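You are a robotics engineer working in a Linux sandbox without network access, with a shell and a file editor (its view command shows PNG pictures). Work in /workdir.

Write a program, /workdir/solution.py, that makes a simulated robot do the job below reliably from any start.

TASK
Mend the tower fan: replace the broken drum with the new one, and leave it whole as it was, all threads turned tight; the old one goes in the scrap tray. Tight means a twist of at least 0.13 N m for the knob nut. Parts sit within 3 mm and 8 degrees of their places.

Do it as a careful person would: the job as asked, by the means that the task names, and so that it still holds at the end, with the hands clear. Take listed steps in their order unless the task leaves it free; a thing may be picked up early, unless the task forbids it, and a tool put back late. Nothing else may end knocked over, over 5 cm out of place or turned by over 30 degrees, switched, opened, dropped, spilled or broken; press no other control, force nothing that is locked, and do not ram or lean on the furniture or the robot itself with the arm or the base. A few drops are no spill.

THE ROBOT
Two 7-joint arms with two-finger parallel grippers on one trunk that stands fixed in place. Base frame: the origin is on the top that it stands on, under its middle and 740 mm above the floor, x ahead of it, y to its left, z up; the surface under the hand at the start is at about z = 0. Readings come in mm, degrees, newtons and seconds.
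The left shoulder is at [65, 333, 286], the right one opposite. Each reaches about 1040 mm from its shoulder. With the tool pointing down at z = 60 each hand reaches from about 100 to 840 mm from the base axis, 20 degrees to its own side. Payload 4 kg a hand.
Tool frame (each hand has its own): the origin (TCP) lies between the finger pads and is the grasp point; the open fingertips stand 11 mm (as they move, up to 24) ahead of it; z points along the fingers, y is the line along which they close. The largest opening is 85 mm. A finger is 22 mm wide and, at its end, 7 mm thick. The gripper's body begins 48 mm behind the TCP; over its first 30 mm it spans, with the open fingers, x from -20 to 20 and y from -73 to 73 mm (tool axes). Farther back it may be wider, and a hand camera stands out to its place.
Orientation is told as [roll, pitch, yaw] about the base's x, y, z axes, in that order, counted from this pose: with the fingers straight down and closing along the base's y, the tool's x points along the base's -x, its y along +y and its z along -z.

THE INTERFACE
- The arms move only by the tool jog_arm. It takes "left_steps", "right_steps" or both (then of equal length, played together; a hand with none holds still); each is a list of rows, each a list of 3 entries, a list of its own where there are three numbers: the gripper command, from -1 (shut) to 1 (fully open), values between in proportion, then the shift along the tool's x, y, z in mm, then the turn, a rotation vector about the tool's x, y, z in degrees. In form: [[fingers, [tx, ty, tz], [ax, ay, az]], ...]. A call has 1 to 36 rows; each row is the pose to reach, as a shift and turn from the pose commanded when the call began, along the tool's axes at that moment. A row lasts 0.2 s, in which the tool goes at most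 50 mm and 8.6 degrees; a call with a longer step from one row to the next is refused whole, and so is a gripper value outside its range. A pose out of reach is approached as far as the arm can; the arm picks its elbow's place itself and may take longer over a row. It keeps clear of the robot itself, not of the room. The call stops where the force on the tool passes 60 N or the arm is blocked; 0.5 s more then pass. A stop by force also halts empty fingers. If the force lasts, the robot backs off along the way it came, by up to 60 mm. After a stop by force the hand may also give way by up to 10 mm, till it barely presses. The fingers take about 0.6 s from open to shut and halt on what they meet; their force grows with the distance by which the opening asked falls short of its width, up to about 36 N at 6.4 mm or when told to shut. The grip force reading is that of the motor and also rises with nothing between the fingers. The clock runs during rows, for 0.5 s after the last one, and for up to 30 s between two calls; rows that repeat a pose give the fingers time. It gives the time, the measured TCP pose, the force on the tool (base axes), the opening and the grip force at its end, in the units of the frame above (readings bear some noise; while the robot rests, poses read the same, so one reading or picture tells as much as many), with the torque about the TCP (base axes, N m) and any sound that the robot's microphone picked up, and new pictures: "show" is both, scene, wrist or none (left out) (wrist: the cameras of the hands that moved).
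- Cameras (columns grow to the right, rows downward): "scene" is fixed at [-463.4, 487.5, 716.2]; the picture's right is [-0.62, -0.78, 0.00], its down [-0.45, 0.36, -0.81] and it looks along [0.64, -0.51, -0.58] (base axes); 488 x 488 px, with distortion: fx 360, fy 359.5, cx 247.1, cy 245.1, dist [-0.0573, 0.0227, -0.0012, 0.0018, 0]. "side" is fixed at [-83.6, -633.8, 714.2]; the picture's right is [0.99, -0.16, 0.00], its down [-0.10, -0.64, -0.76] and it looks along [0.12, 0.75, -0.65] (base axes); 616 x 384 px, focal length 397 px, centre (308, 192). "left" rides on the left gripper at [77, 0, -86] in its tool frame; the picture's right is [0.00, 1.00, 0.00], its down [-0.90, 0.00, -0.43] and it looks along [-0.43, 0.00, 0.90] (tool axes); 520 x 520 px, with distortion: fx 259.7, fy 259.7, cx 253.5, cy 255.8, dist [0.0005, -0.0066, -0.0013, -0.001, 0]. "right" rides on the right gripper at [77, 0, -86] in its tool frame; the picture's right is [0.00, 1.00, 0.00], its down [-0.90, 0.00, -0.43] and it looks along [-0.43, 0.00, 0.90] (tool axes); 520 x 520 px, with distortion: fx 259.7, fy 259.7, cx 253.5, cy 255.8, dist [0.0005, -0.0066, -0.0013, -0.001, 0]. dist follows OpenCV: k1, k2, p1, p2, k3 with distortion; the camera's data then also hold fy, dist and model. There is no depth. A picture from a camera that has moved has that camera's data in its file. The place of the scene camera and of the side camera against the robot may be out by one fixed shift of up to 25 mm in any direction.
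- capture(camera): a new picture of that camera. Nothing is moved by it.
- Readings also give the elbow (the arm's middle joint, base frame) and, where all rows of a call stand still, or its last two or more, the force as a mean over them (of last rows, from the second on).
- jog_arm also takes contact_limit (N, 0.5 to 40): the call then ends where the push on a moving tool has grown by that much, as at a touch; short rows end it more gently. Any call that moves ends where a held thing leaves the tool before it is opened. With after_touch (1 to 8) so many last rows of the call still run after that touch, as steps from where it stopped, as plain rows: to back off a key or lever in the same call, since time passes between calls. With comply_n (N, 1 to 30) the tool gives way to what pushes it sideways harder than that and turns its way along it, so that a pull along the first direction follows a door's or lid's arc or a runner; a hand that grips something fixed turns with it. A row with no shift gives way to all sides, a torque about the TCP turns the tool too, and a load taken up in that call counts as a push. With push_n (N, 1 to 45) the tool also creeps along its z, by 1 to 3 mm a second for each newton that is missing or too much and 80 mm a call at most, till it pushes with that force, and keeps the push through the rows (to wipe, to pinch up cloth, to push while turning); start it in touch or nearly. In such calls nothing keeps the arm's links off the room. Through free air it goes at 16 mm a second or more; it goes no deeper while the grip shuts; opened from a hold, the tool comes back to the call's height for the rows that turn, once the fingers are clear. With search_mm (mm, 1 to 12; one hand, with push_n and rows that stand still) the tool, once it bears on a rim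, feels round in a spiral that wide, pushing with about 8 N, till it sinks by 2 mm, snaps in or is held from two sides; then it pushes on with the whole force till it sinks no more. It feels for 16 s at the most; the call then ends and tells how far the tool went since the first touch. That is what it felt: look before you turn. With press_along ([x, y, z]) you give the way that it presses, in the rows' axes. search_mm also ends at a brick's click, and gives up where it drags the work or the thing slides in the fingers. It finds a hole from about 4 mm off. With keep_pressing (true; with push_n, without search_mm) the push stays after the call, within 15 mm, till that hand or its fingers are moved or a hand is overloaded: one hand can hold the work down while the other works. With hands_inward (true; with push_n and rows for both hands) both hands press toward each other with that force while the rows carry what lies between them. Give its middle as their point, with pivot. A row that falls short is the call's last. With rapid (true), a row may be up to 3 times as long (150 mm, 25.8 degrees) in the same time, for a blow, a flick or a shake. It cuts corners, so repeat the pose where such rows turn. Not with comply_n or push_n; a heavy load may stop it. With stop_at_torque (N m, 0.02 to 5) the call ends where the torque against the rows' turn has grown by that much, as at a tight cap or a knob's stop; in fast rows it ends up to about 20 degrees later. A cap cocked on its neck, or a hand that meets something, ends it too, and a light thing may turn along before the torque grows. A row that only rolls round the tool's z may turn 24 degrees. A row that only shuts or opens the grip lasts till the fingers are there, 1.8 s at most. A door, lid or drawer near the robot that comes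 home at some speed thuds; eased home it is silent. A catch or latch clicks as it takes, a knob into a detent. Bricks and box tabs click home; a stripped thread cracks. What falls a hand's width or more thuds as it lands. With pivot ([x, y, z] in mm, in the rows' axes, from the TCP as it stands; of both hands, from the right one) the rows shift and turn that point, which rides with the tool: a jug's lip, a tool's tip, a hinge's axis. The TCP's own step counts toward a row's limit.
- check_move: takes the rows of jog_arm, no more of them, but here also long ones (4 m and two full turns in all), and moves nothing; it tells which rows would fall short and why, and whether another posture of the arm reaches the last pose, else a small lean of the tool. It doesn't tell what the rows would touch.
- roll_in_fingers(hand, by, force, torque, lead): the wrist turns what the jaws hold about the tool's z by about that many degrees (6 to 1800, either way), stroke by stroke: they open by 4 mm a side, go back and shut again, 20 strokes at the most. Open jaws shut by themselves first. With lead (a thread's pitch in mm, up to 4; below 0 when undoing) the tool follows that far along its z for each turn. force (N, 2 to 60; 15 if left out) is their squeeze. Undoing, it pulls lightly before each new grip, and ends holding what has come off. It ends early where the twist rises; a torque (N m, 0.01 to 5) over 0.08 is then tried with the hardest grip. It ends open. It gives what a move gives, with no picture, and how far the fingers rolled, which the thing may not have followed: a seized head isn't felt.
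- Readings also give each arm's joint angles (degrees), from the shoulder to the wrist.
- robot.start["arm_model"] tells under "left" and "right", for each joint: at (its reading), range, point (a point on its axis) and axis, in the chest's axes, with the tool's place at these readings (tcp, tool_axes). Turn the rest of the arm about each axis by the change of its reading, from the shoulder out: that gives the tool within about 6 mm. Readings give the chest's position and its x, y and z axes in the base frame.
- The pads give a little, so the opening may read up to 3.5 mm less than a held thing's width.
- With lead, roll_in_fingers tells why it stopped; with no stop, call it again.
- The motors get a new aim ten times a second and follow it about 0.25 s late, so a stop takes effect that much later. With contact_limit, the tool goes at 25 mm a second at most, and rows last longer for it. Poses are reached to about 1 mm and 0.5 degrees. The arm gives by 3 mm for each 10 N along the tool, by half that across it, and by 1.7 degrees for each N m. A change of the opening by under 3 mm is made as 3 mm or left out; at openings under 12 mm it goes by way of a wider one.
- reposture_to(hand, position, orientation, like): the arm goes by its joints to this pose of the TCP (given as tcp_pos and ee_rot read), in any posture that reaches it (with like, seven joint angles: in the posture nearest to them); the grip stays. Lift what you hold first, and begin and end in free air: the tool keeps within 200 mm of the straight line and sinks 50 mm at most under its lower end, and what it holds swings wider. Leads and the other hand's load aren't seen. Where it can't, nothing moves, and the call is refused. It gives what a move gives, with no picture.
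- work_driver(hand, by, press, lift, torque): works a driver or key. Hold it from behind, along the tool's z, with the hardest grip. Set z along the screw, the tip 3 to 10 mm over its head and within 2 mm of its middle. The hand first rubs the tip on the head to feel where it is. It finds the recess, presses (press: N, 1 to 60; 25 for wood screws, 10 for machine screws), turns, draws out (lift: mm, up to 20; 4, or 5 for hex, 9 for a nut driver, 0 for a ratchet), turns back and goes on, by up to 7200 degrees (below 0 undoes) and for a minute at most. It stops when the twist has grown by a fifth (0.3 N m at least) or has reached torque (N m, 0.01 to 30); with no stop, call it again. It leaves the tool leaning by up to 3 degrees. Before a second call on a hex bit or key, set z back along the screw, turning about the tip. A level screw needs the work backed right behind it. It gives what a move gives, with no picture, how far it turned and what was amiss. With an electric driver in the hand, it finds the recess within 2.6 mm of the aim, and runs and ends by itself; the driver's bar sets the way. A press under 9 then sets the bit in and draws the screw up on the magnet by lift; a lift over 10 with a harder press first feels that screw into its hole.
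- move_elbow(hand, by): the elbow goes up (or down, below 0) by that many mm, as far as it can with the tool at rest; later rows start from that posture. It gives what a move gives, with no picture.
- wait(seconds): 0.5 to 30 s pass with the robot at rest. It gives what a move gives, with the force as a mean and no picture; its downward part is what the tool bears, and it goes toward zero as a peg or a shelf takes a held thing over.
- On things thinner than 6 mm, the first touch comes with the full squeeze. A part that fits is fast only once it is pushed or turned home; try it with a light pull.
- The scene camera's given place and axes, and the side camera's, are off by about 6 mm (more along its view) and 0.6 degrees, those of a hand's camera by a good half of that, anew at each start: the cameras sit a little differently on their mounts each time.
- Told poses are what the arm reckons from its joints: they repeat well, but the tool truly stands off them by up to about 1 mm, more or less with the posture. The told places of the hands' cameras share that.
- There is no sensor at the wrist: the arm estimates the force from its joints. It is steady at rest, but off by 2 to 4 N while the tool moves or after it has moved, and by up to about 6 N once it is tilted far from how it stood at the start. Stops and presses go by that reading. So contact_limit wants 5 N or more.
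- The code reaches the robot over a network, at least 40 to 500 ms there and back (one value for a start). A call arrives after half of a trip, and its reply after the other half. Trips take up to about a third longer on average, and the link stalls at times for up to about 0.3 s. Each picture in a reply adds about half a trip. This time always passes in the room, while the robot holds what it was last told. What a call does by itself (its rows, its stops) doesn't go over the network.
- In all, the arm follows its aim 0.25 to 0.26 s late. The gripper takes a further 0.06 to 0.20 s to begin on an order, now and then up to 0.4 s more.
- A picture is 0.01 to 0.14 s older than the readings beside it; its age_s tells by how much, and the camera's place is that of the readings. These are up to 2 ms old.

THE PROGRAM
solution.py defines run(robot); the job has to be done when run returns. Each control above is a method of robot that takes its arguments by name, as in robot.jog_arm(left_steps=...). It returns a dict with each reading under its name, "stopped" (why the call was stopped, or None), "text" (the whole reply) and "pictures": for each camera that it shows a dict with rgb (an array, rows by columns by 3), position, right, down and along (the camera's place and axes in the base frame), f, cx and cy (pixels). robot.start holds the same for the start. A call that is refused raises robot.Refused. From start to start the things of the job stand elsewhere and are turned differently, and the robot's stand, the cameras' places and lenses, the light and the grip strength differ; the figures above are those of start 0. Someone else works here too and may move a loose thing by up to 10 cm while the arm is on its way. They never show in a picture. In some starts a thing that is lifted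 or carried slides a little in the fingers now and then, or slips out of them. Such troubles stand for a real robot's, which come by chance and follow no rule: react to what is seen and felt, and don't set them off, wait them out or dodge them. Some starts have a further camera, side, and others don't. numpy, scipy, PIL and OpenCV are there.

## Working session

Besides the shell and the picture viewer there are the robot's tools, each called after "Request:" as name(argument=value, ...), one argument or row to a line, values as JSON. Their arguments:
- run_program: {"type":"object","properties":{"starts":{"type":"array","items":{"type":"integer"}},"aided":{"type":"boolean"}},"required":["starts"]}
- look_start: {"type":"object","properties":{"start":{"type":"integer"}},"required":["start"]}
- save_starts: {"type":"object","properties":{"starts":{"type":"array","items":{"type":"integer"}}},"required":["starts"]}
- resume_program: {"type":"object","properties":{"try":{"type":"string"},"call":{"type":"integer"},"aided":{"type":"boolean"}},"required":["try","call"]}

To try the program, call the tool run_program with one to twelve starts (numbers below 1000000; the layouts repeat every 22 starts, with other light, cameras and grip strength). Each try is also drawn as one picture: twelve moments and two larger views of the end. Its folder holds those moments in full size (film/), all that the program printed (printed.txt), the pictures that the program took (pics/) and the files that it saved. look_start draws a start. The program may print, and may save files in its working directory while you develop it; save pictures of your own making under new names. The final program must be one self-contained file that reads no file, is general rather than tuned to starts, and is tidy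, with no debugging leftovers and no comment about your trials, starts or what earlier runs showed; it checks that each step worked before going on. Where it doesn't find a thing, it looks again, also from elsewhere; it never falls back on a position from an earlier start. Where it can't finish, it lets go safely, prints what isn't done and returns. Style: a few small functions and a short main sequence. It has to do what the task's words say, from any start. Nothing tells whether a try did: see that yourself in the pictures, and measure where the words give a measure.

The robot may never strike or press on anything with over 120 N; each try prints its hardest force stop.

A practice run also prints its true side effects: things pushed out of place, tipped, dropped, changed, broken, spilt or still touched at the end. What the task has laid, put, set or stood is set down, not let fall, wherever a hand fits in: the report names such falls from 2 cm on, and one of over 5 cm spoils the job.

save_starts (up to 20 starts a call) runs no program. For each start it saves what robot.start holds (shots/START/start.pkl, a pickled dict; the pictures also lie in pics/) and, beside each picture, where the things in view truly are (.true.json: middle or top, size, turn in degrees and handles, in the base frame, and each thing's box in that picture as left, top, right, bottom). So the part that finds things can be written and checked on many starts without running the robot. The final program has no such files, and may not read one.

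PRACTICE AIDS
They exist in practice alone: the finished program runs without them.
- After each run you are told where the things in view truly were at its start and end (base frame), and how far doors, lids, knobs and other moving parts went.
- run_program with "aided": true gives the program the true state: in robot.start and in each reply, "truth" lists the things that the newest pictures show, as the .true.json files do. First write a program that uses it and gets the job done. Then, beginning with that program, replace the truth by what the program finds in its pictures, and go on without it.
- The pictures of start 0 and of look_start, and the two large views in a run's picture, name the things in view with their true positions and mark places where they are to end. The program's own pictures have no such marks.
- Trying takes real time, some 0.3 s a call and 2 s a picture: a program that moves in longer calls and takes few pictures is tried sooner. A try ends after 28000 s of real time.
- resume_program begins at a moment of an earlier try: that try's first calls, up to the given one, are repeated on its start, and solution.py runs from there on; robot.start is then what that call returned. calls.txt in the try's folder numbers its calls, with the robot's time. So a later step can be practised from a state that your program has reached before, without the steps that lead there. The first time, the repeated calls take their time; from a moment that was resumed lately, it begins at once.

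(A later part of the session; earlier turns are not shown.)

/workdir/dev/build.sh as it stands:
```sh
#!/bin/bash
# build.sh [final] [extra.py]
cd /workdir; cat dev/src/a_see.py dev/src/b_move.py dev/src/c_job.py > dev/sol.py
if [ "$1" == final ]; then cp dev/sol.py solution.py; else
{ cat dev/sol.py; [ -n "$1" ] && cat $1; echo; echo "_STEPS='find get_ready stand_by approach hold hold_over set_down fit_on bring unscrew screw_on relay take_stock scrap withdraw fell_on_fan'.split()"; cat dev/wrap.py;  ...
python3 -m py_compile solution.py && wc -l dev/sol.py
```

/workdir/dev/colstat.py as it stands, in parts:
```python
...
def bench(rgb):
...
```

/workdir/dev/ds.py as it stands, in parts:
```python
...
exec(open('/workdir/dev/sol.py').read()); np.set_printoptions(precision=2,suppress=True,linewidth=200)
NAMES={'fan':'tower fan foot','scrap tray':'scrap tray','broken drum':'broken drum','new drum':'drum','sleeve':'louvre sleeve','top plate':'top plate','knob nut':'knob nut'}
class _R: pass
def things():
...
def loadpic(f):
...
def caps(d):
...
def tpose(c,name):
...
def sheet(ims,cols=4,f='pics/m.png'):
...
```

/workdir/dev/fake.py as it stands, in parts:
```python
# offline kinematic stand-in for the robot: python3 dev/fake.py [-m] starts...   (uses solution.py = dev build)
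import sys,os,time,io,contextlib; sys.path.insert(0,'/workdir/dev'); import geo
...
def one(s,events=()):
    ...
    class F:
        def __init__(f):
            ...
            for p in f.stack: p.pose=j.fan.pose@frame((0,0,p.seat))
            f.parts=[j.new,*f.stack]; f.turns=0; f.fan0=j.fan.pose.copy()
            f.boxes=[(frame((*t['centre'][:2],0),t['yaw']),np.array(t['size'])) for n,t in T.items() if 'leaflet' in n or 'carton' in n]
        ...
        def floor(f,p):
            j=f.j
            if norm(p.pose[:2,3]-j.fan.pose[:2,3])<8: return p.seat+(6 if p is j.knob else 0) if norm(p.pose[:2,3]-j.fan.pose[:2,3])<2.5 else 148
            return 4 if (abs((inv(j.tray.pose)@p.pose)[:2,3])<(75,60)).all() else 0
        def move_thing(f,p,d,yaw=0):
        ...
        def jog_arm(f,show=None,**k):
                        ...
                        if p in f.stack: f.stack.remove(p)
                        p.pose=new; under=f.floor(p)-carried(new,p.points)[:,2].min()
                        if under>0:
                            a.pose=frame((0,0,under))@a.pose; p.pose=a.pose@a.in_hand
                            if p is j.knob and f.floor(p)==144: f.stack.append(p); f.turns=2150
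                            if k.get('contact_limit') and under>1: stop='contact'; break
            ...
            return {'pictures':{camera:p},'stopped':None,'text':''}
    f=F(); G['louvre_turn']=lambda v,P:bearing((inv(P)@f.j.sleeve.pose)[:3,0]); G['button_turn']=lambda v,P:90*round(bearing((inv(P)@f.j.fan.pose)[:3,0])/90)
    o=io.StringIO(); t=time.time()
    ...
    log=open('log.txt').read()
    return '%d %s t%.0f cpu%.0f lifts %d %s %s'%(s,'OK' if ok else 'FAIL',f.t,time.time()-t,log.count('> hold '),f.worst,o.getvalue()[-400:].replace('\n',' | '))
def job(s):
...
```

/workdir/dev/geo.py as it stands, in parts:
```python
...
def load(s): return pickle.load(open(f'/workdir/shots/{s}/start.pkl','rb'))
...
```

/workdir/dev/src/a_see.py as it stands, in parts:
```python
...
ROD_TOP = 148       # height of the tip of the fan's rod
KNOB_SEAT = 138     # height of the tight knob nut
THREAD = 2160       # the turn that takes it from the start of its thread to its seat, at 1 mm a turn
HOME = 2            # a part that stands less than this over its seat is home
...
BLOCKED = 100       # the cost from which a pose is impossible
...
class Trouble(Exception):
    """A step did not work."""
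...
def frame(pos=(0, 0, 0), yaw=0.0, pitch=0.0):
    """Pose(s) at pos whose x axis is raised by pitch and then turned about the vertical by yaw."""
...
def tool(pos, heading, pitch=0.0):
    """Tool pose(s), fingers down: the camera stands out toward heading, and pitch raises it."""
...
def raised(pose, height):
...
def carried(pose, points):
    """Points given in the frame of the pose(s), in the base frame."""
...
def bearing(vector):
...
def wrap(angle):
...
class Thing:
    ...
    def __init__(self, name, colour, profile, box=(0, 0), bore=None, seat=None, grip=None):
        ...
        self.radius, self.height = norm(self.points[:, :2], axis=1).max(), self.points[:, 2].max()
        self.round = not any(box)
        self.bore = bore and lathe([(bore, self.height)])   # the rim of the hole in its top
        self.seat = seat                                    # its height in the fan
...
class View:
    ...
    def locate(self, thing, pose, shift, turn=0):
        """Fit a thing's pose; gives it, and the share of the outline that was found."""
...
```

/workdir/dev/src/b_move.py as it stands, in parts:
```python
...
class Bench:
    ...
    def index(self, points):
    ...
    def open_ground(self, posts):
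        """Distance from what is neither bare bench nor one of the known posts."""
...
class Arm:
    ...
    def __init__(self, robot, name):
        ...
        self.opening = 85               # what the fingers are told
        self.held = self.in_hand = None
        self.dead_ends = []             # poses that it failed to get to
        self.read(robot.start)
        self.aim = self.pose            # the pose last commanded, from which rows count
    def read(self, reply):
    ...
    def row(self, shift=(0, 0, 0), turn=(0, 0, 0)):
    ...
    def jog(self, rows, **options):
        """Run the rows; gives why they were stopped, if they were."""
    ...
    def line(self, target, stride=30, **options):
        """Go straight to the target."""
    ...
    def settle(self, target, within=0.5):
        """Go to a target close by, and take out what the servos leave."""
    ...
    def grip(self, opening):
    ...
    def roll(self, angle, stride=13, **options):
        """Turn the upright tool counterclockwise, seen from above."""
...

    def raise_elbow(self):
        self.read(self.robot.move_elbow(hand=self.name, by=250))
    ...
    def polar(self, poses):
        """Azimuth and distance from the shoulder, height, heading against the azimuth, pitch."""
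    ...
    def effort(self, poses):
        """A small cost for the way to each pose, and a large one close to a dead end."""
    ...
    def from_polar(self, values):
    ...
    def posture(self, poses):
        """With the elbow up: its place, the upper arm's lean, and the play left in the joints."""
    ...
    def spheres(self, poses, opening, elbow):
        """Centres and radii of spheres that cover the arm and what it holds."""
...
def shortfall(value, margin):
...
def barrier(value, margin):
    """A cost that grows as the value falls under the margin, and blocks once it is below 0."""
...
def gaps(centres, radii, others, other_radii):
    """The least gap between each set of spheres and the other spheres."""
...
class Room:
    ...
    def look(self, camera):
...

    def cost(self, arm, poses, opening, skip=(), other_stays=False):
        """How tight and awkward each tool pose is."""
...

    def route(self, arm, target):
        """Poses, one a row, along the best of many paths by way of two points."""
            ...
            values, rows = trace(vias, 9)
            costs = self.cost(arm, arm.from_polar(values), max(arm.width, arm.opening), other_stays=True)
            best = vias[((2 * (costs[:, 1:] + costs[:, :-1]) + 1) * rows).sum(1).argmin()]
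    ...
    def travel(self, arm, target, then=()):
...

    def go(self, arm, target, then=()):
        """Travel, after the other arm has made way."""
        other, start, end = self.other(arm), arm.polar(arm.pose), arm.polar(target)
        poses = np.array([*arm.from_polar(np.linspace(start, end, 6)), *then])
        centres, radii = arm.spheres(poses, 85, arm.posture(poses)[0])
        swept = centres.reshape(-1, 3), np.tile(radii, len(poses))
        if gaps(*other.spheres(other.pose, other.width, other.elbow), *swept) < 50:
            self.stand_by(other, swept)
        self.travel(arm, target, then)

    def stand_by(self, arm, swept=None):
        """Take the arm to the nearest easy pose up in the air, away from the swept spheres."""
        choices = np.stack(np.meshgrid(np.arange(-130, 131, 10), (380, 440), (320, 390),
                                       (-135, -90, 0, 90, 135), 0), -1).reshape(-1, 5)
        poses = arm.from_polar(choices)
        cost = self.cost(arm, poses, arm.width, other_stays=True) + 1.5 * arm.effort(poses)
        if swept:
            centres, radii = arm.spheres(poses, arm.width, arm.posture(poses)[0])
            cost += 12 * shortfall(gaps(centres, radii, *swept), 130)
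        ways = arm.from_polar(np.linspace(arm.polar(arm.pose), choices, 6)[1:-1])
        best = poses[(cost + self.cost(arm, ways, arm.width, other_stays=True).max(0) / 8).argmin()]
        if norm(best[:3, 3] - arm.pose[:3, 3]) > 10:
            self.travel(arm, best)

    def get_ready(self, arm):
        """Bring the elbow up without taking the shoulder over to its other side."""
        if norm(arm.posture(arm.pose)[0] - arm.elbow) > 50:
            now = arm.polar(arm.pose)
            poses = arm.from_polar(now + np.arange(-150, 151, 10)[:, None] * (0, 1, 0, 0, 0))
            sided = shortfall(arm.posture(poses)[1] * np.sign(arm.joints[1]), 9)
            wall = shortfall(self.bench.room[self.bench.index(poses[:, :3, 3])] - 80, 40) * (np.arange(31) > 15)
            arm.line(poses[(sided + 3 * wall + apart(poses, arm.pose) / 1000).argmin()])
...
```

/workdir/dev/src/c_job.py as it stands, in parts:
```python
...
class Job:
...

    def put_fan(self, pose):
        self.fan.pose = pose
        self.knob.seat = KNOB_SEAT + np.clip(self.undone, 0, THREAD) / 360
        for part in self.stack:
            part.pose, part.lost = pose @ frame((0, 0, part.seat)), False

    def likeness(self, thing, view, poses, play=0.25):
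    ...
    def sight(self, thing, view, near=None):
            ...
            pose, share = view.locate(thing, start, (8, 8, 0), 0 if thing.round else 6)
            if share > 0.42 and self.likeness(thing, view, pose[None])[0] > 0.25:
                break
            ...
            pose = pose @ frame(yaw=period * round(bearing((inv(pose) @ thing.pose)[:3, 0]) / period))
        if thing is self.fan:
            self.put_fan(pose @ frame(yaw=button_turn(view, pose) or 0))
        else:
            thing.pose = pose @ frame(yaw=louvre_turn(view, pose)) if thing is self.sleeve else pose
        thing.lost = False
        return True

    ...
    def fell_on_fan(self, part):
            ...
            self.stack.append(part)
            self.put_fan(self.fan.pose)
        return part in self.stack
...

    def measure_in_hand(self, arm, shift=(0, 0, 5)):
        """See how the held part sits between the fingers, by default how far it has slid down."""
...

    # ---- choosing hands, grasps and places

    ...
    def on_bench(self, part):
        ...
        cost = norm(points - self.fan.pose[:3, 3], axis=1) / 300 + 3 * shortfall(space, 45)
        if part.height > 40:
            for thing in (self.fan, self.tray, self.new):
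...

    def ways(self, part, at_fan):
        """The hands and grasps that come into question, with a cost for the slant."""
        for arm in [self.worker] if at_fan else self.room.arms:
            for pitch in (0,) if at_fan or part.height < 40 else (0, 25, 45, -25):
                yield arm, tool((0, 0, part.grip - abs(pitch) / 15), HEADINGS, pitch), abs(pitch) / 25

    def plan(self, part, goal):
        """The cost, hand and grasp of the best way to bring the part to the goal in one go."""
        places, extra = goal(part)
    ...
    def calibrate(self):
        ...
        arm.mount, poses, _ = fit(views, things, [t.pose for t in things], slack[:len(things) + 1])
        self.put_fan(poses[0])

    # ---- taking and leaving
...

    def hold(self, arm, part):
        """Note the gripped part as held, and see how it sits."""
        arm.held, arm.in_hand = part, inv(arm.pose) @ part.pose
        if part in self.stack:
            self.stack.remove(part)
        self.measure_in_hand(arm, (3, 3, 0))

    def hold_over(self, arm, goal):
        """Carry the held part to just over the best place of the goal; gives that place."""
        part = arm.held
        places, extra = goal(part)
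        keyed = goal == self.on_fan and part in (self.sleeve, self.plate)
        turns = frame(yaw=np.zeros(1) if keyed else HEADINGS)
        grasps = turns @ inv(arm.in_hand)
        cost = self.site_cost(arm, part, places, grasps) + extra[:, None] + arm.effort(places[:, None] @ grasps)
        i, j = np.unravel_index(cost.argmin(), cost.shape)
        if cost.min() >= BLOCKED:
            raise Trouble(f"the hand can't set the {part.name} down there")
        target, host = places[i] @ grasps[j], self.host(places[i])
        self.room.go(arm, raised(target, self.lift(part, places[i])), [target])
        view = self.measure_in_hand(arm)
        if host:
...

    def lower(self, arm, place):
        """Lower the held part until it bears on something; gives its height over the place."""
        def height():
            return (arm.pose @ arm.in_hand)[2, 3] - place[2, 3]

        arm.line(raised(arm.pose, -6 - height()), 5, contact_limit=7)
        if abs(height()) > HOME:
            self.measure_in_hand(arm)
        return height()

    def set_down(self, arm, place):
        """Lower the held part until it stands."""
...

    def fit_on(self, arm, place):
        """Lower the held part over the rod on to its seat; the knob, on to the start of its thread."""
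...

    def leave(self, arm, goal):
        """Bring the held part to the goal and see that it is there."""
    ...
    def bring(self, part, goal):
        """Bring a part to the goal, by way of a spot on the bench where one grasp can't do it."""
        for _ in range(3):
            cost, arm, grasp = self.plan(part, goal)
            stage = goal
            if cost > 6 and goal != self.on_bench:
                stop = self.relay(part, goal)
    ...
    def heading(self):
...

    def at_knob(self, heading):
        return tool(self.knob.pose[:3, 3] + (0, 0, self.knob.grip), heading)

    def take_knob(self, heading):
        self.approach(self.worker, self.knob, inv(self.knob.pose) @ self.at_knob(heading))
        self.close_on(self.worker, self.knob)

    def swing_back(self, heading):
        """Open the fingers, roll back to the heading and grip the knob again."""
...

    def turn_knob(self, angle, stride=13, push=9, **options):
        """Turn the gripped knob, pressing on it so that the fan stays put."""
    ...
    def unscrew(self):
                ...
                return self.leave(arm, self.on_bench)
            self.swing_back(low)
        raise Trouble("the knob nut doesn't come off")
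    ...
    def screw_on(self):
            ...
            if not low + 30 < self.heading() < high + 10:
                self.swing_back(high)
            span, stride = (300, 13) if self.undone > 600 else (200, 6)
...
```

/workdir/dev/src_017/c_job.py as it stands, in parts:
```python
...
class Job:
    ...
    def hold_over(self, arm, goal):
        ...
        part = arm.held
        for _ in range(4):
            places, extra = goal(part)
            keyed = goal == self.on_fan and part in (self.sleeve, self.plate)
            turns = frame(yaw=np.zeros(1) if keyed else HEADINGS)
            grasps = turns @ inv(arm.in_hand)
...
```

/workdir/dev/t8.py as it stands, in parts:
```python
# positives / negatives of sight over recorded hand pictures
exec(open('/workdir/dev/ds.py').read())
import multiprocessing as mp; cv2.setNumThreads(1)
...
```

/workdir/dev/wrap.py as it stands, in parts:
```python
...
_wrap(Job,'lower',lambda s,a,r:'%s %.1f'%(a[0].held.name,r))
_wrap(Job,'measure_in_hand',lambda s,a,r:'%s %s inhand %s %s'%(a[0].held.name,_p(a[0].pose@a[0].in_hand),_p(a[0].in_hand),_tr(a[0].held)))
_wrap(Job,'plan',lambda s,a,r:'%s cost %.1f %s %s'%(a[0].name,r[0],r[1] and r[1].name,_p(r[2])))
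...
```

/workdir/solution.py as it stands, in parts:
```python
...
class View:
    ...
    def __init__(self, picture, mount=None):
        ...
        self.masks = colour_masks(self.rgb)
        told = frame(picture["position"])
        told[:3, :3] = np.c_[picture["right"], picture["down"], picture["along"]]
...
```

```bash
cd /workdir && python3 - <<'EOF'
def sub(s,a,b):
    assert s.count(a)==1,(s.count(a),a); return s.replace(a,b)
def between(s,a,b,new): return s[:s.index(a)]+new+s[s.index(b):]
p='dev/src/a_see.py'; s=open(p).read()
s=sub(s,"        self.round = not any(box)\n","        self.round, self.tall = not any(box), self.height > 40\n")
open(p,'w').write(s)

p='dev/src/b_move.py'; s=open(p).read()
s=sub(s,"        self.held = self.in_hand = None\n","""        self.held = self.in_hand = None
        self.bias = 0                   # by how much the held part looks higher than it is
""")
s=between(s,"    def cost(self, arm, poses, opening, skip=(), other_stays=False):","    def route(self, arm, target):",'''    def room_to_spare(self, arm, centres, radii, skip, other_stays):
        """The least gap from each set of spheres to the posts and to the robot itself."""
        posts, other = self.posts(skip), self.other(arm)
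        beside = np.hypot(centres[..., :1] - posts[:, 0], centres[..., 1:2] - posts[:, 1]) - posts[:, 2]
        above = centres[..., 2:] - posts[:, 3]
        to_post = np.hypot(np.maximum(beside, 0), np.maximum(above, 0)) + np.minimum(np.maximum(beside, above), 0)
        body = [(20 - h / 4, 0, h, 26) for h in range(120, 900, 40)] + [(*a.shoulder, 60) for a in self.arms]
        body = np.array(body + [(*other.shoulder[:2], h, 50) for h in (350, 410)])
        gap = np.minimum((to_post.min(-1) - radii).min(-1), gaps(centres, radii, body[:, :3], body[:, 3]))
        if other_stays:
            return np.minimum(gap, gaps(centres, radii, *other.spheres(other.pose, other.width, other.elbow)) - 10)
        over_shoulder = other.shoulder + np.outer((180, 260, 340), (0, 0, 1))
        return np.minimum(gap, np.maximum(gaps(centres, radii, over_shoulder, 75), 8))

    def cost(self, arm, poses, opening, skip=(), en_route=False):
        """How tight and awkward each tool pose is; en route, the other arm stays as it stands."""
        elbow, lean, play = arm.posture(poses)
        centres, radii = arm.spheres(poses, opening, elbow)
        z, cells = centres[..., 2], self.bench.index(centres)
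        floor = (z - radii)[..., 4:12].min(-1) + 15
        if en_route:
            lowest = carried(poses @ arm.in_hand, arm.held.points[::4])[..., 2] if arm.held else z[..., :2] - 16
            floor = np.minimum(floor, lowest.min(-1) - 12)
        gap = np.minimum(floor, self.room_to_spare(arm, centres, radii, [*skip, arm.held], en_route))

        ground = self.bench.open_ground(self.posts())[cells]
        sheer = np.maximum(ground, z - 275) - radii
        sloped = np.maximum(sheer, (z - 70 + 1.7 * ground) / 2 - radii)
        wall = (self.bench.room[cells] - radii)[..., :-3]
        aloft = (poses[..., 2, 3] / 450) ** 2 + shortfall(ground[..., :2].min(-1), 60) / 4 if arm.held else 0
        return (barrier(gap - 3, 35) + barrier(play, 10) + shortfall(lean, 12) + 4 * shortfall(wall.min(-1), 30)
                + shortfall(sheer.min(-1), 45) + 3 * shortfall(sloped.min(-1), 30) + aloft)

''')
s=s.replace("other_stays=True","en_route=True")
s=between(s,"    def go(self, arm, target, then=()):","    def get_ready(self, arm):",'''    def go(self, arm, target, then=()):
        """Travel, after the other arm has made way."""
        other, start, end = self.other(arm), arm.polar(arm.pose), arm.polar(target)
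        poses = np.array([*arm.from_polar(np.linspace(start, end, 6)), *then])
        centres, radii = arm.spheres(poses, 85, arm.posture(poses)[0])
        if gaps(centres, radii, *other.spheres(other.pose, other.width, other.elbow)).min() < 50:
            self.stand_by(other, [(swept, radii) for swept in centres])
        self.travel(arm, target, then)

    def stand_by(self, arm, sweep=()):
        """Take the arm to the nearest easy pose up in the air, away from the other's sweep."""
        choices = np.stack(np.meshgrid(np.arange(-130, 131, 10), (380, 450, 540), (320, 390),
                                       (-135, -90, 0, 90, 135), 0), -1).reshape(-1, 5)
        poses = arm.from_polar(choices)
        ways = arm.from_polar(np.linspace(arm.polar(arm.pose), choices, 6)[1:])
        costs = self.cost(arm, ways, arm.width, en_route=True)
        cost = np.where(costs[-1] < BLOCKED, costs[-1], np.inf) + costs.max(0) / 8 + 1.5 * arm.effort(poses)
        if sweep:
            own = arm.spheres(poses, arm.width, arm.posture(poses)[0])
            spare = np.array([gaps(*own, *spheres) for spheres in sweep])
            cost += 12 * shortfall(spare.min(0), 130) + barrier(spare[5:].min(0) - 20, 30)
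        if norm(poses[cost.argmin(), :3, 3] - arm.pose[:3, 3]) > 10:
            self.travel(arm, poses[cost.argmin()])

    def free_roll(self, arm, skip):
        """How far the upright tool can roll where it stands: clockwise (below 0), counterclockwise."""
        turns = np.outer((-1, 1), np.arange(0, 331, 5))
        costs = self.cost(arm, arm.pose @ frame(yaw=-turns), 85, skip, en_route=True)
        return turns[:, 1] * np.cumprod(costs[:, 1:] < costs[:, :1] + 4, 1).sum(1)

''')
open(p,'w').write(s)

p='dev/src/c_job.py'; s=open(p).read()
s=sub(s,"if share > 0.42 and self.likeness(thing, view, pose[None])[0] > 0.25:","if share > 0.42 and share * self.likeness(thing, view, pose[None])[0] > 0.25:")
s=sub(s,'''        if thing is self.fan:
            self.put_fan(pose @ frame(yaw=button_turn(view, pose) or 0))
        else:
            thing.pose = pose @ frame(yaw=louvre_turn(view, pose)) if thing is self.sleeve else pose
        thing.lost = False
''','''        thing.pose, thing.lost = pose, False
        self.place_stack()
''')
s=sub(s,'''    def put_fan(self, pose):
        self.fan.pose = pose
        self.knob.seat = KNOB_SEAT + np.clip(self.undone, 0, THREAD) / 360
        for part in self.stack:
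            part.pose, part.lost = pose @ frame((0, 0, part.seat)), False
''','''    def place_stack(self):
        """Note where the parts on the fan are."""
        self.knob.seat = KNOB_SEAT + np.clip(self.undone, 0, THREAD) / 360
        for part in [] if self.fan.lost else self.stack:
            part.pose, part.lost = self.fan.pose @ frame((0, 0, part.seat)), False
''')
s=s.replace("self.put_fan(self.fan.pose)","self.place_stack()")
s=sub(s,"        self.put_fan(poses[0])\n","        self.fan.pose = poses[0]\n        self.place_stack()\n")
s=between(s,"    def measure_in_hand(self, arm, shift=(0, 0, 5)):","    # ---- choosing hands","")
s=sub(s,"if part.height > 40:","if part.tall:")
s=between(s,"    def ways(self, part, at_fan):","    def plan(self, part, goal):",'''    def ways(self, part, at_fan):
        """The hands and grasps that come into question, with a cost for the slant."""
        for arm in [self.worker] if at_fan else self.room.arms:
            for pitch in (0,) if at_fan else (0, 25, 45, -25) if part.tall else (0, 12, -12, 25, -25):
                height = part.grip + abs(pitch) / (-15 if part.tall else 25)
                yield arm, tool((0, 0, height), HEADINGS, pitch), abs(pitch) / (25 if part.tall else 8)

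''')
s=between(s,"    def hold(self, arm, part):","    def hold_over(self, arm, goal):",'''    def hold(self, arm, part):
        """Note the gripped part as held, and see how it sits between the fingers."""
        pose, share = self.room.look(arm.name).locate(part, part.pose, (3, 3, 4 * part.tall))
        pose = pose if share > 0.25 else part.pose
        arm.bias = pose[2, 3] - part.pose[2, 3]
        arm.held, arm.in_hand = part, inv(arm.pose) @ raised(pose, -arm.bias)
        if part in self.stack:
            self.stack.remove(part)

    def watch_slide(self, arm):
        """See how far the held part has slid down between the fingers; gives the view."""
        view = self.room.look(arm.name)
        pose, share = view.locate(arm.held, raised(arm.pose @ arm.in_hand, arm.bias), (0, 0, 5))
        if share > 0.25:
            arm.in_hand = inv(arm.pose) @ raised(pose, -arm.bias)
        return view

''')
s=s.replace("self.measure_in_hand(arm)","self.watch_slide(arm)")
s=between(s,"    def lower(self, arm, place):","    def set_down(self, arm, place):",'''    def lower(self, arm, place):
        """Lower the held part until it bears on something; gives its height over the place."""
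        arm.line(raised(arm.pose, -6 - arm.height_over(place)), 5, contact_limit=7)
        if abs(arm.height_over(place)) > HOME:
            self.watch_slide(arm)
        return arm.height_over(place)

''')
s=between(s,"    def fit_on(self, arm, place):","    def leave(self, arm, goal):",'''    def find_key(self, arm, place):
        """Turn the sleeve under a light push, a little one way and then all round the other, till it drops."""
        skip = [self.fan, *self.stack]
        arm.roll(min(self.room.free_roll(arm, skip)[1], 12), 2, push_n=6, stop_at_torque=0.25)
        for _ in range(14):
            if arm.height_over(place) < HOME:
                break
            ahead, behind = self.room.free_roll(arm, skip)
            if ahead > -10:
                self.regrip(self.sleeve, behind)
            else:
                arm.roll(max(ahead, -50), 2, push_n=6, stop_at_torque=0.25)

    def regrip(self, part, turn):
        """Open the worker's fingers, roll them by the turn and grip the part on the fan again."""
        arm = self.worker
        held, arm.held = arm.held, None
        target = frame((*self.fan.pose[:2, 3], (arm.pose if held else part.pose @ frame((0, 0, part.grip)))[2, 3]))
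        arm.line(raised(arm.pose, 1))
        arm.grip(2 * part.radius + 14)
        arm.roll(turn)
        target[:3, :3] = tool((0, 0, 0), bearing(arm.pose[:3, 1]) + 90)[:3, :3]
        arm.settle(target, 1.2)
        self.close_on(arm, part)
        arm.held = held

    def fit_on(self, arm, place):
        """Lower the held part over the rod on to its seat; the knob, on to the start of its thread."""
        part, target = arm.held, place @ inv(arm.in_hand)
        tip = ROD_TOP - part.seat
        arm.line(raised(target, tip + 6))
        arm.settle(raised(target, tip + 2.5))
        height = self.lower(arm, place)
        for _ in range(3):
            if height < HOME:
                break
            if part is self.sleeve and height < 8:
                self.find_key(arm, place)
            else:
                arm.jog([arm.row()] * 2, push_n=8, search_mm=3)
            height = self.lower(arm, place)
        if not -4 < height < HOME:
            arm.line(raised(arm.pose, tip + 20 - height), 15)
            raise Trouble(f"the {part.name} doesn't go home")

''')
s=between(s,"    def swing_back(self, heading):","    def turn_knob(","")
s=sub(s,"self.swing_back(low)","self.regrip(self.knob, low - self.heading())")
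s=sub(s,"self.swing_back(high)","self.regrip(self.knob, high - self.heading())")
s=between(s,"    def at_knob(self, heading):","    def take_knob(self, heading):","")
s=sub(s,"        self.approach(self.worker, self.knob, inv(self.knob.pose) @ self.at_knob(heading))\n","        grasp = tool((0, 0, self.knob.grip), heading - bearing(self.knob.pose[:3, 0]))\n        self.approach(self.worker, self.knob, grasp)\n")
s=sub(s,'''        for _ in range(3):
            self.turn_knob(-3, push=14)
            twists.append(self.worker.torque[2])
        return np.mean(twists) > 0.25''','''        for _ in range(4):
            self.turn_knob(-4, push=14)
            twists.append(self.worker.torque[2])
        return np.mean(twists) > 0.28''')
open(p,'w').write(s)

p='dev/src/b_move.py'; s=open(p).read()
s=sub(s,"    def raise_elbow(self):",'''    def height_over(self, place):
        """How high the held part is over a place."""
        return (self.pose @ self.in_hand)[2, 3] - place[2, 3]

    def raise_elbow(self):''')
open(p,'w').write(s)
p='dev/wrap.py'; s=open(p).read()
s=s.replace("_wrap(Job,'measure_in_hand',","for _m in('hold','watch_slide'): _wrap(Job,_m,").replace("other_stays","en_route")
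open(p,'w').write(s)
p='dev/build.sh'; s=open(p).read()
s=s.replace("approach hold hold_over","approach hold_over find_key")
open(p,'w').write(s)
p='dev/fake.py'; s=open(p).read()
s=s.replace("log.count('> hold ')","log.count('= hold ')")
s=s.replace("; G['louvre_turn']=lambda v,P:bearing((inv(P)@f.j.sleeve.pose)[:3,0]); G['button_turn']=lambda v,P:90*round(bearing((inv(P)@f.j.fan.pose)[:3,0])/90)","")
s=s.replace("            f.parts=[j.new,*f.stack];","            for t in j.room.things: t.lost=False\n            f.parts=[j.new,*f.stack];")
s=s.replace("return p.seat+(6 if p is j.knob else 0) if","return p.seat+(6 if p is j.knob else 5*(p is j.sleeve and abs(bearing((inv(j.fan.pose)@p.pose)[:3,0]))>3.5)) if")
s=s.replace("                        p.pose=new; under=f.floor(p)-carried(new,p.points)[:,2].min()\n","                        p.pose=new; under=f.floor(p)-carried(new,p.points)[:,2].min()\n                        if 'push_n' in k and p is j.sleeve and under<-2:\n                            a.pose=frame((0,0,under))@a.pose; p.pose=a.pose@a.in_hand; stop='torque'; break\n")
open(p,'w').write(s)
EOF
cat > dev/events.py <<'EOF'
# disturbances for the fake world; each generator gives callbacks e(f,k) -> True when done
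import numpy as np
def _spot(f,p,rng):
    j=f.j; inv=np.linalg.inv
    for _ in range(300):
        a=rng.uniform(0,6.28); d=np.r_[np.cos(a),np.sin(a),0]*rng.uniform(40,100); q=p.pose[:2,3]+d[:2]
        posts=j.room.posts([p]+(f.stack if p is j.fan else []))
        if (np.hypot(*(posts[:,:2]-q).T)-posts[:,2]).min()<p.radius+8: continue
        if any((abs((inv(P)@np.r_[q,0,1])[:2])<sz[:2]/2+p.radius+8).all() for P,sz in f.boxes): continue
        import cv2
        if cv2.pointPolygonTest(cv2.boxPoints(f.rect),tuple(map(float,q)),True)<p.radius+20: continue
        return d
    return np.zeros(3)
def move(s):
    rng=np.random.default_rng(s); name=['fan','new','sleeve','plate','knob'][(s//22+s)%5]
    def e(f,k):
        p=getattr(f.j,name); a=f.arms['left' if 'left_steps' in k else 'right']
        if 'contact_limit' in k and not a.got and p not in f.stack and np.hypot(*(a.pose[:2,3]-p.pose[:2,3]))<45:
            d=_spot(f,p,rng); f.move_thing(p,d); print('MOVED',name,p.pose[:2,3].round()); return True
    return [e]
def turned(s):
    rng=np.random.default_rng(s)
    def e(f,k):
        p=f.j.sleeve
        if f.j.new in f.stack and p not in f.stack:
            y=rng.uniform(-180,180); f.move_thing(p,np.zeros(3),y); print('TURNED',round(y)); return True
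    return [e]
EOF
dev/build.sh && time EV=turned dev/fk 0 4 10 18 21 9
```

```text
1142 dev/sol.py
0 OK t436 cpu42 lifts 9 {'play': (12, '#0'), 'fall': (25, '#84')} TURNED 49 | 
4 OK t466 cpu39 lifts 9 {'play': (22, '#207'), 'fall': (23, '#204')} TURNED 160 | 
10 OK t485 cpu49 lifts 10 {'fall': (25, '#227')} TURNED 164 | 
18 OK t561 cpu45 lifts 9 {'fall': (23, '#257'), 'play': (24, '#257')} TURNED -36 | 
21 OK t543 cpu41 lifts 9 {'fall': (25, '#275'), 'play': (23, '#256')} TURNED 101 | 
9 OK t411 cpu32 lifts 8 {} TURNED 133 | 
real	2m8.740s
user	3m57.808s
sys	0m8.198s
```

```bash
cd /workdir && cp solution.py /tmp/sol_move.py && (SOL=/tmp/sol_move.py EV=move dev/fk $(seq 22 65) > /tmp/move.txt 2>&1 &) ; cat > dev/t10.py <<'EOF'
exec(open('/workdir/dev/ds.py').read())
j,T=things(); ims=[]
def crop(c,name,k=1.25):
    v=View(loadpic(c['file']),c['mount']); P=tpose(c,name); px=v.project(carried(P,T[name].points)); m=(px.max(0)+px.min(0))/2; h=int(np.ptp(px,axis=0).max()*k/2)
    im=cv2.resize(cv2.getRectSubPix(v.picture['rgb'][...,::-1].copy(),(2*h,2*h),tuple(map(float,m))),(300,300),interpolation=cv2.INTER_CUBIC); im=np.uint8(255*(im/255.)**.7)
    rel=wrap(bearing(v.camera[:3,3]-P[:3,3])-bearing(P[:3,0])); cv2.putText(im,'%s %d'%(c['run'][-3:],rel),(3,14),0,.5,(0,255,255)); return im
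cand=[]
for d in glob.glob('runs/018_start*'):
    for c in caps(d):
        for name in('sleeve','new drum'):
            P=tpose(c,name) if c['cam'] in('left','right') and c['truth'] else None
            if P is None or P is False or P[2,3]>3: continue
            p=json.load(open(c['file'][:-4]+'.json')); C=np.array(p['position']); dv=P[:3,3]+(0,0,50)-C
            if np.dot(dv,p['along'])/norm(dv)>.8 and norm(dv[:2])>1.0*abs(dv[2]) and norm(dv)<300: cand.append((name,wrap(bearing(-dv)-bearing(P[:3,0])),norm(dv),c))
for a in (0,60,90,140,180,-140,-90,-45):
    n,r,dist,c=min([x for x in cand if x[0]=='sleeve'],key=lambda x:abs(wrap(x[1]-a))+x[2]/5); ims.append(crop(c,n))
for n,r,dist,c in sorted([x for x in cand if x[0]=='new drum'],key=lambda x:x[2])[:4]: ims.append(crop(c,n))
sheet(ims,4)
EOF
python3 dev/t10.py
```

```text
(no output)
```

View /workdir/pics/m.png

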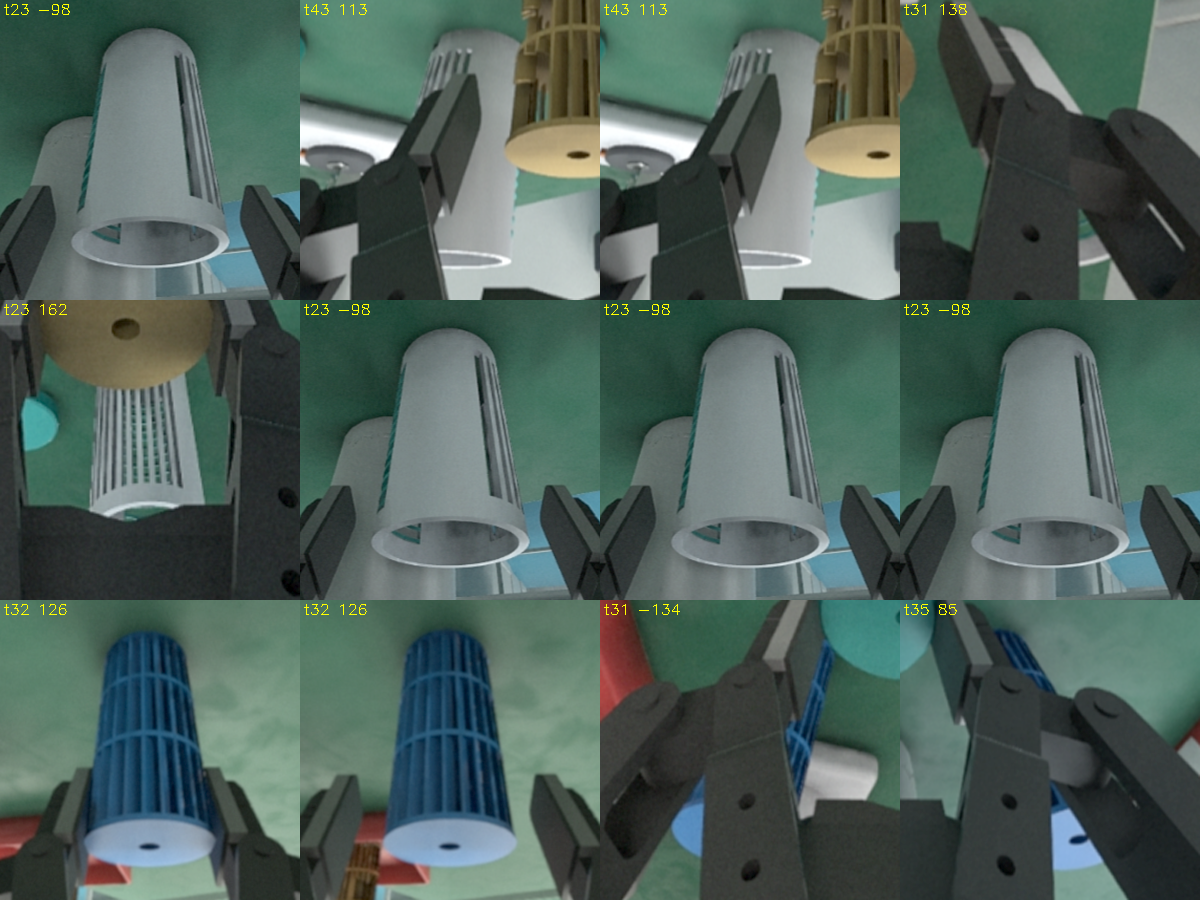

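```bash
cat /tmp/move.txt | head -80; ps aux | grep -c fk; cd /workdir; wc -l dev/src/*.py; cat dev/build.sh; cat dev/fk
```

```text
1
  225 dev/src/a_see.py
  372 dev/src/b_move.py
  545 dev/src/c_job.py
 1142 total
#!/bin/bash
# build.sh [final] [extra.py]
cd /workdir; cat dev/src/a_see.py dev/src/b_move.py dev/src/c_job.py > dev/sol.py
if [ "$1" == final ]; then cp dev/sol.py solution.py; else
{ cat dev/sol.py; [ -n "$1" ] && cat $1; echo; echo "_STEPS='find get_ready stand_by approach hold_over find_key set_down fit_on bring unscrew screw_on relay take_stock scrap withdraw fell_on_fan'.split()"; cat dev/wrap.py; } > solution.py; fi
python3 -m py_compile solution.py && wc -l dev/sol.py
#!/bin/bash
export MALLOC_MMAP_THRESHOLD_=2000000000 MALLOC_TRIM_THRESHOLD_=2000000000 OPENBLAS_NUM_THREADS=1; exec python3 /workdir/dev/fake.py "$@"
```

```bash
cd /workdir; cat dev/src/a_see.py
```

```text
"""Mend the tower fan: take it apart, swap the broken drum for the new one, and put it together.

Lengths are in mm and angles in degrees. A pose is a 4 x 4 matrix in the base frame.
"""
import cv2
import numpy as np
from numpy.linalg import inv, norm
from scipy.optimize import least_squares
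from scipy.spatial.transform import Rotation

OUTLINE = 120       # points sought along an outline
ROD_TOP = 148       # height of the tip of the fan's rod
KNOB_SEAT = 138     # height of the tight knob nut
THREAD = 2160       # the turn that takes it from the start of its thread to its seat, at 1 mm a turn
HOME = 2            # a part that stands less than this over its seat is home
ATTEMPTS = 6        # how often a step is tried
UPPER_ARM, FOREARM, WRIST = 420.8, 314.3, 309.5
GIVE = 0.55         # how far the aim lies beyond the tool for each newton of push
BLOCKED = 100       # the cost from which a pose is impossible
HOVER = 70          # from how far back the hand looks at what it is about to take


class Trouble(Exception):
    """A step did not work."""


# ---------------------------------------------------------------- geometry

def frame(pos=(0, 0, 0), yaw=0.0, pitch=0.0):
    """Pose(s) at pos whose x axis is raised by pitch and then turned about the vertical by yaw."""
    x, y, z, a, b = np.broadcast_arrays(*np.moveaxis(np.asarray(pos, float), -1, 0),
                                        np.radians(yaw), np.radians(pitch))
    ca, sa, cb, sb, o = np.cos(a), np.sin(a), np.cos(b), np.sin(b), 0 * a
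    cells = [ca * cb, -sa, -ca * sb, x, sa * cb, ca, -sa * sb, y, sb, o, cb, z, o, o, o, o + 1]
    return np.stack(cells, -1).reshape(x.shape + (4, 4))


def tool(pos, heading, pitch=0.0):
    """Tool pose(s), fingers down: the camera stands out toward heading, and pitch raises it."""
    return frame(pos, heading, pitch) @ np.diag([1.0, -1.0, -1.0, 1.0])


def nudge(step):
    """The pose of a shift and a rotation vector."""
    pose = frame(step[:3])
    pose[:3, :3] = Rotation.from_rotvec(step[3:], degrees=True).as_matrix()
    return pose


def raised(pose, height):
    return frame((0, 0, height)) @ pose


def carried(pose, points):
    """Points given in the frame of the pose(s), in the base frame."""
    return points @ np.swapaxes(pose[..., :3, :3], -1, -2) + pose[..., None, :3, 3]


def bearing(vector):
    return np.degrees(np.arctan2(vector[..., 1], vector[..., 0]))


def wrap(angle):
    return (angle + 180) % 360 - 180


def apart(a, b):
    """How far apart two poses are, seen from above."""
    return norm(a[..., :2, 3] - b[..., :2, 3], axis=-1)


def lattice(centre, reach, step):
    """Points on a level grid round centre."""
    line = np.arange(-(reach // step), reach // step + 1) * step
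    x, y = (v.ravel() for v in np.meshgrid(line, line))
    return (np.c_[x, y, 0 * x] + centre)[np.hypot(x, y) <= reach]


def lathe(profile, box=(0, 0)):
    """Points on rings of (radius, height); box moves the four quarters apart to a rounded box."""
    a = np.radians(np.arange(3.75, 360, 7.5))
    rim = np.c_[np.cos(a), np.sin(a)]
    return np.vstack([np.c_[r * rim + np.sign(rim) * box, 0 * a + z] for r, z in profile])


class Thing:
    """A convex thing with its origin in the middle of its underside."""

    def __init__(self, name, colour, profile, box=(0, 0), bore=None, seat=None, grip=None):
        self.name, self.colour = name, colour
        self.points = lathe(profile, box)
        self.radius, self.height = norm(self.points[:, :2], axis=1).max(), self.points[:, 2].max()
        self.round, self.tall = not any(box), self.height > 40
        self.bore = bore and lathe([(bore, self.height)])   # the rim of the hole in its top
        self.seat = seat                                    # its height in the fan
        self.grip = grip                                    # the TCP's height over its origin
        self.pose, self.lost = None, True


# ---------------------------------------------------------------- pictures

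def colour_masks(rgb):
    """Colour classes, judged against the green of the bench so that the light doesn't matter."""
    rgb = rgb + 4
    r, g, b = np.moveaxis(rgb, -1, 0)
    greenish = (g > 1.25 * r) & (g > 1.03 * b) & (g > 25)
    bench = np.median(rgb[greenish], 0) if greenish.mean() > 0.02 else np.float32([52, 96, 76])
    r, light, b = np.moveaxis(np.log(rgb / bench), -1, 0)
    red = r - light
    blue = b - light - red / 2
    grey = (red > 0.33) & (abs(blue) < 0.2)
    masks = {"green": (red < 0.33) & (abs(blue) < 0.11),
             "white": grey & (light > -0.25), "dark": grey & (light < 0.15),
             "teal": (red < 0.33) & (blue > 0.13) & (blue < 0.48),
             "blue": (red < 0.45) & (blue > 0.48), "red": red > 1.15,
             "brown": (red < 1.15) & (blue < -0.35)}
    return {name: mask.astype(np.float32) for name, mask in masks.items()}


class View:
    """A picture with its camera; mount is the correction of the camera's told place, if known."""

    def __init__(self, picture, mount=None):
        self.picture, self.exact = picture, mount is not None
        self.rgb = cv2.GaussianBlur(np.float32(picture["rgb"]), (0, 0), 0.85)
        self.masks = colour_masks(self.rgb)
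        told = frame(picture["position"])
        told[:3, :3] = np.c_[picture["right"], picture["down"], picture["along"]]
        self.camera = told @ mount if self.exact else told

    def project(self, points, step=np.eye(4)):
        """Pixels of base-frame points; step is a change of the camera's place."""
        p, to_camera = self.picture, inv(self.camera @ step)
        seen = points @ to_camera[:3, :3].T + to_camera[:3, 3]
        x, y = np.moveaxis(np.clip(seen[..., :2] / np.maximum(seen[..., 2:], 1), -1.6, 1.6), -1, 0)
        k1, k2, p1, p2, k3 = p.get("dist", np.zeros(5))
        r2 = x * x + y * y
        gain = 1 + r2 * (k1 + r2 * (k2 + r2 * k3))
        u = x * gain + 2 * p1 * x * y + p2 * (r2 + 2 * x * x)
        v = y * gain + 2 * p2 * x * y + p1 * (r2 + 2 * y * y)
        return np.stack([p["f"] * u + p["cx"], p.get("fy", p["f"]) * v + p["cy"]], -1)

    def shows(self, colour, pixels):
        """How far each pixel of a table of pixels has the colour (0 outside the picture)."""
        return cv2.remap(self.masks[colour], np.float32(pixels), None, cv2.INTER_LINEAR)

    def match(self, thing, poses, play=0.25):
        """For each pose: along how much of its outline the thing's colour meets that of the ground."""
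        pixels = self.project(carried(poses, thing.points[::3]))
        middle = (pixels.max(1, keepdims=True) + pixels.min(1, keepdims=True)) / 2
        a = np.radians(np.arange(10, 370, 45))
        corners = (pixels @ np.array([np.cos(a), np.sin(a)])).argmax(1)
        rim = np.take_along_axis(pixels, corners[..., None], 1) - middle
        rim = np.concatenate([rim, (rim + np.roll(rim, 1, 1)) / 2], 1)
        inside, outside = middle + (1 - play) * rim, middle + (1 + play) * rim
        ground = self.shows("green", outside) + self.shows("red", outside) * (thing.colour != "red")
        if poses[0, 2, 3] > 100:        # on top of the fan any other colour will do
            ground = 1 - self.shows(thing.colour, outside)
        return (self.shows(thing.colour, inside) * ground).mean(1)

    def edges(self, points, colour, pose, reach, hole, step):
        """Seek the outline of the points within reach pixels of where the pose puts it.

        Gives the outline's points, and its normals and pixels, where an edge was found.
        """
        pixels = self.project(carried(pose, points), step)
        hull = cv2.convexHull(np.float32(pixels), returnPoints=False)[:, 0]
        hull = np.r_[hull, hull[0]]
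        run = np.r_[0, np.cumsum(norm(np.diff(pixels[hull], axis=0), axis=1))]
        stops = np.linspace(0, run[-1], int(np.clip(run[-1], 20, OUTLINE)), endpoint=False)
        points = np.stack([np.interp(stops, run, c) for c in points[hull].T], 1)
        at = self.project(carried(pose, points), step)
        normal = (np.roll(at, -1, 0) - np.roll(at, 1, 0))[:, ::-1] * ((-1, 1) if hole else (1, -1))
        normal /= norm(normal, axis=1, keepdims=True) + 1e-9
        steps = np.arange(-reach - 2.5, reach + 2.6, 0.5)
        lines = np.float32(at[:, None] + steps[:, None] * normal[:, None])
        rgb = cv2.remap(self.rgb, lines, None, cv2.INTER_CUBIC, borderMode=cv2.BORDER_REPLICATE)
        change = rgb[:, :-4] - rgb[:, 4:]
        contrast = np.maximum(change.mean(2), 0) if hole else norm(change, axis=2)
        before, here, after = contrast[:, 2:-4], contrast[:, 3:-3], contrast[:, 4:-2]
        own = self.shows(colour, lines)
        score = here * (here > before) * (here >= after) * own[:, :-10] * (1 - 0.7 * own[:, 10:])
        best = np.arange(len(at)), score.argmax(1)
        fine = (before - after)[best] / np.minimum((before - 2 * here + after)[best], -1e-3) / 4
        at = at + (steps[5:-5][best[1]] + fine)[:, None] * normal
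        found = score[best] > 5
        return points[found], normal[found], at[found]

    def locate(self, thing, pose, shift, turn=0):
        """Fit a thing's pose; gives it, and the share of the outline that was found."""
        doubt = 0 if self.exact else 3
        _, poses, shares = fit([self], [thing], [pose], [(0, 0, doubt, 0, 0, 0), (*shift, 0, 0, turn)])
        return poses[0], shares[0]


def fit(views, things, poses, slack):
    """Fit the cameras' common mount and the things' poses to the things' outlines.

    slack holds, for the mount and then for each thing, its play in three shifts and three turns.
    Gives the mount, the poses and, for each thing, the share of its outline that was found.
    """
    slack = np.array(slack, float)
    outlines = [(i, t.points, False) for i, t in enumerate(things)]
    outlines += [(i, t.bore, True) for i, t in enumerate(things) if t.bore is not None]

    def unpack(x):
        steps = np.zeros(slack.shape)
        steps[slack > 0] = x * slack[slack > 0]
        return nudge(steps[0]), [frame(pose[:3, 3]) @ nudge(step) @ frame(-pose[:3, 3]) @ pose
                                 for pose, step in zip(poses, steps[1:])]

    def misses(x):
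        mount, now = unpack(x)
        return [(normal * (view.project(carried(now[i], points), mount) - at)).sum(1)
                for i, view, points, normal, at in found]

    x = np.zeros((slack > 0).sum())
    for reach in (12, 6, 3, 2):
        mount, now = unpack(x)
        found = [(i, view, *view.edges(points, things[i].colour, now[i], reach, hole, mount))
                 for i, points, hole in outlines if reach < 12 or not hole for view in views]
        x = least_squares(lambda x: np.concatenate(misses(x) + [x]), x, bounds=(-2.5, 2.5),
                          loss="cauchy", f_scale=reach / 4, max_nfev=15).x
    shares = np.reshape([(abs(m) < 1).sum() / OUTLINE for m in misses(x)], (len(outlines), -1))
    return (*unpack(x), shares.mean(1)[:len(things)])
```

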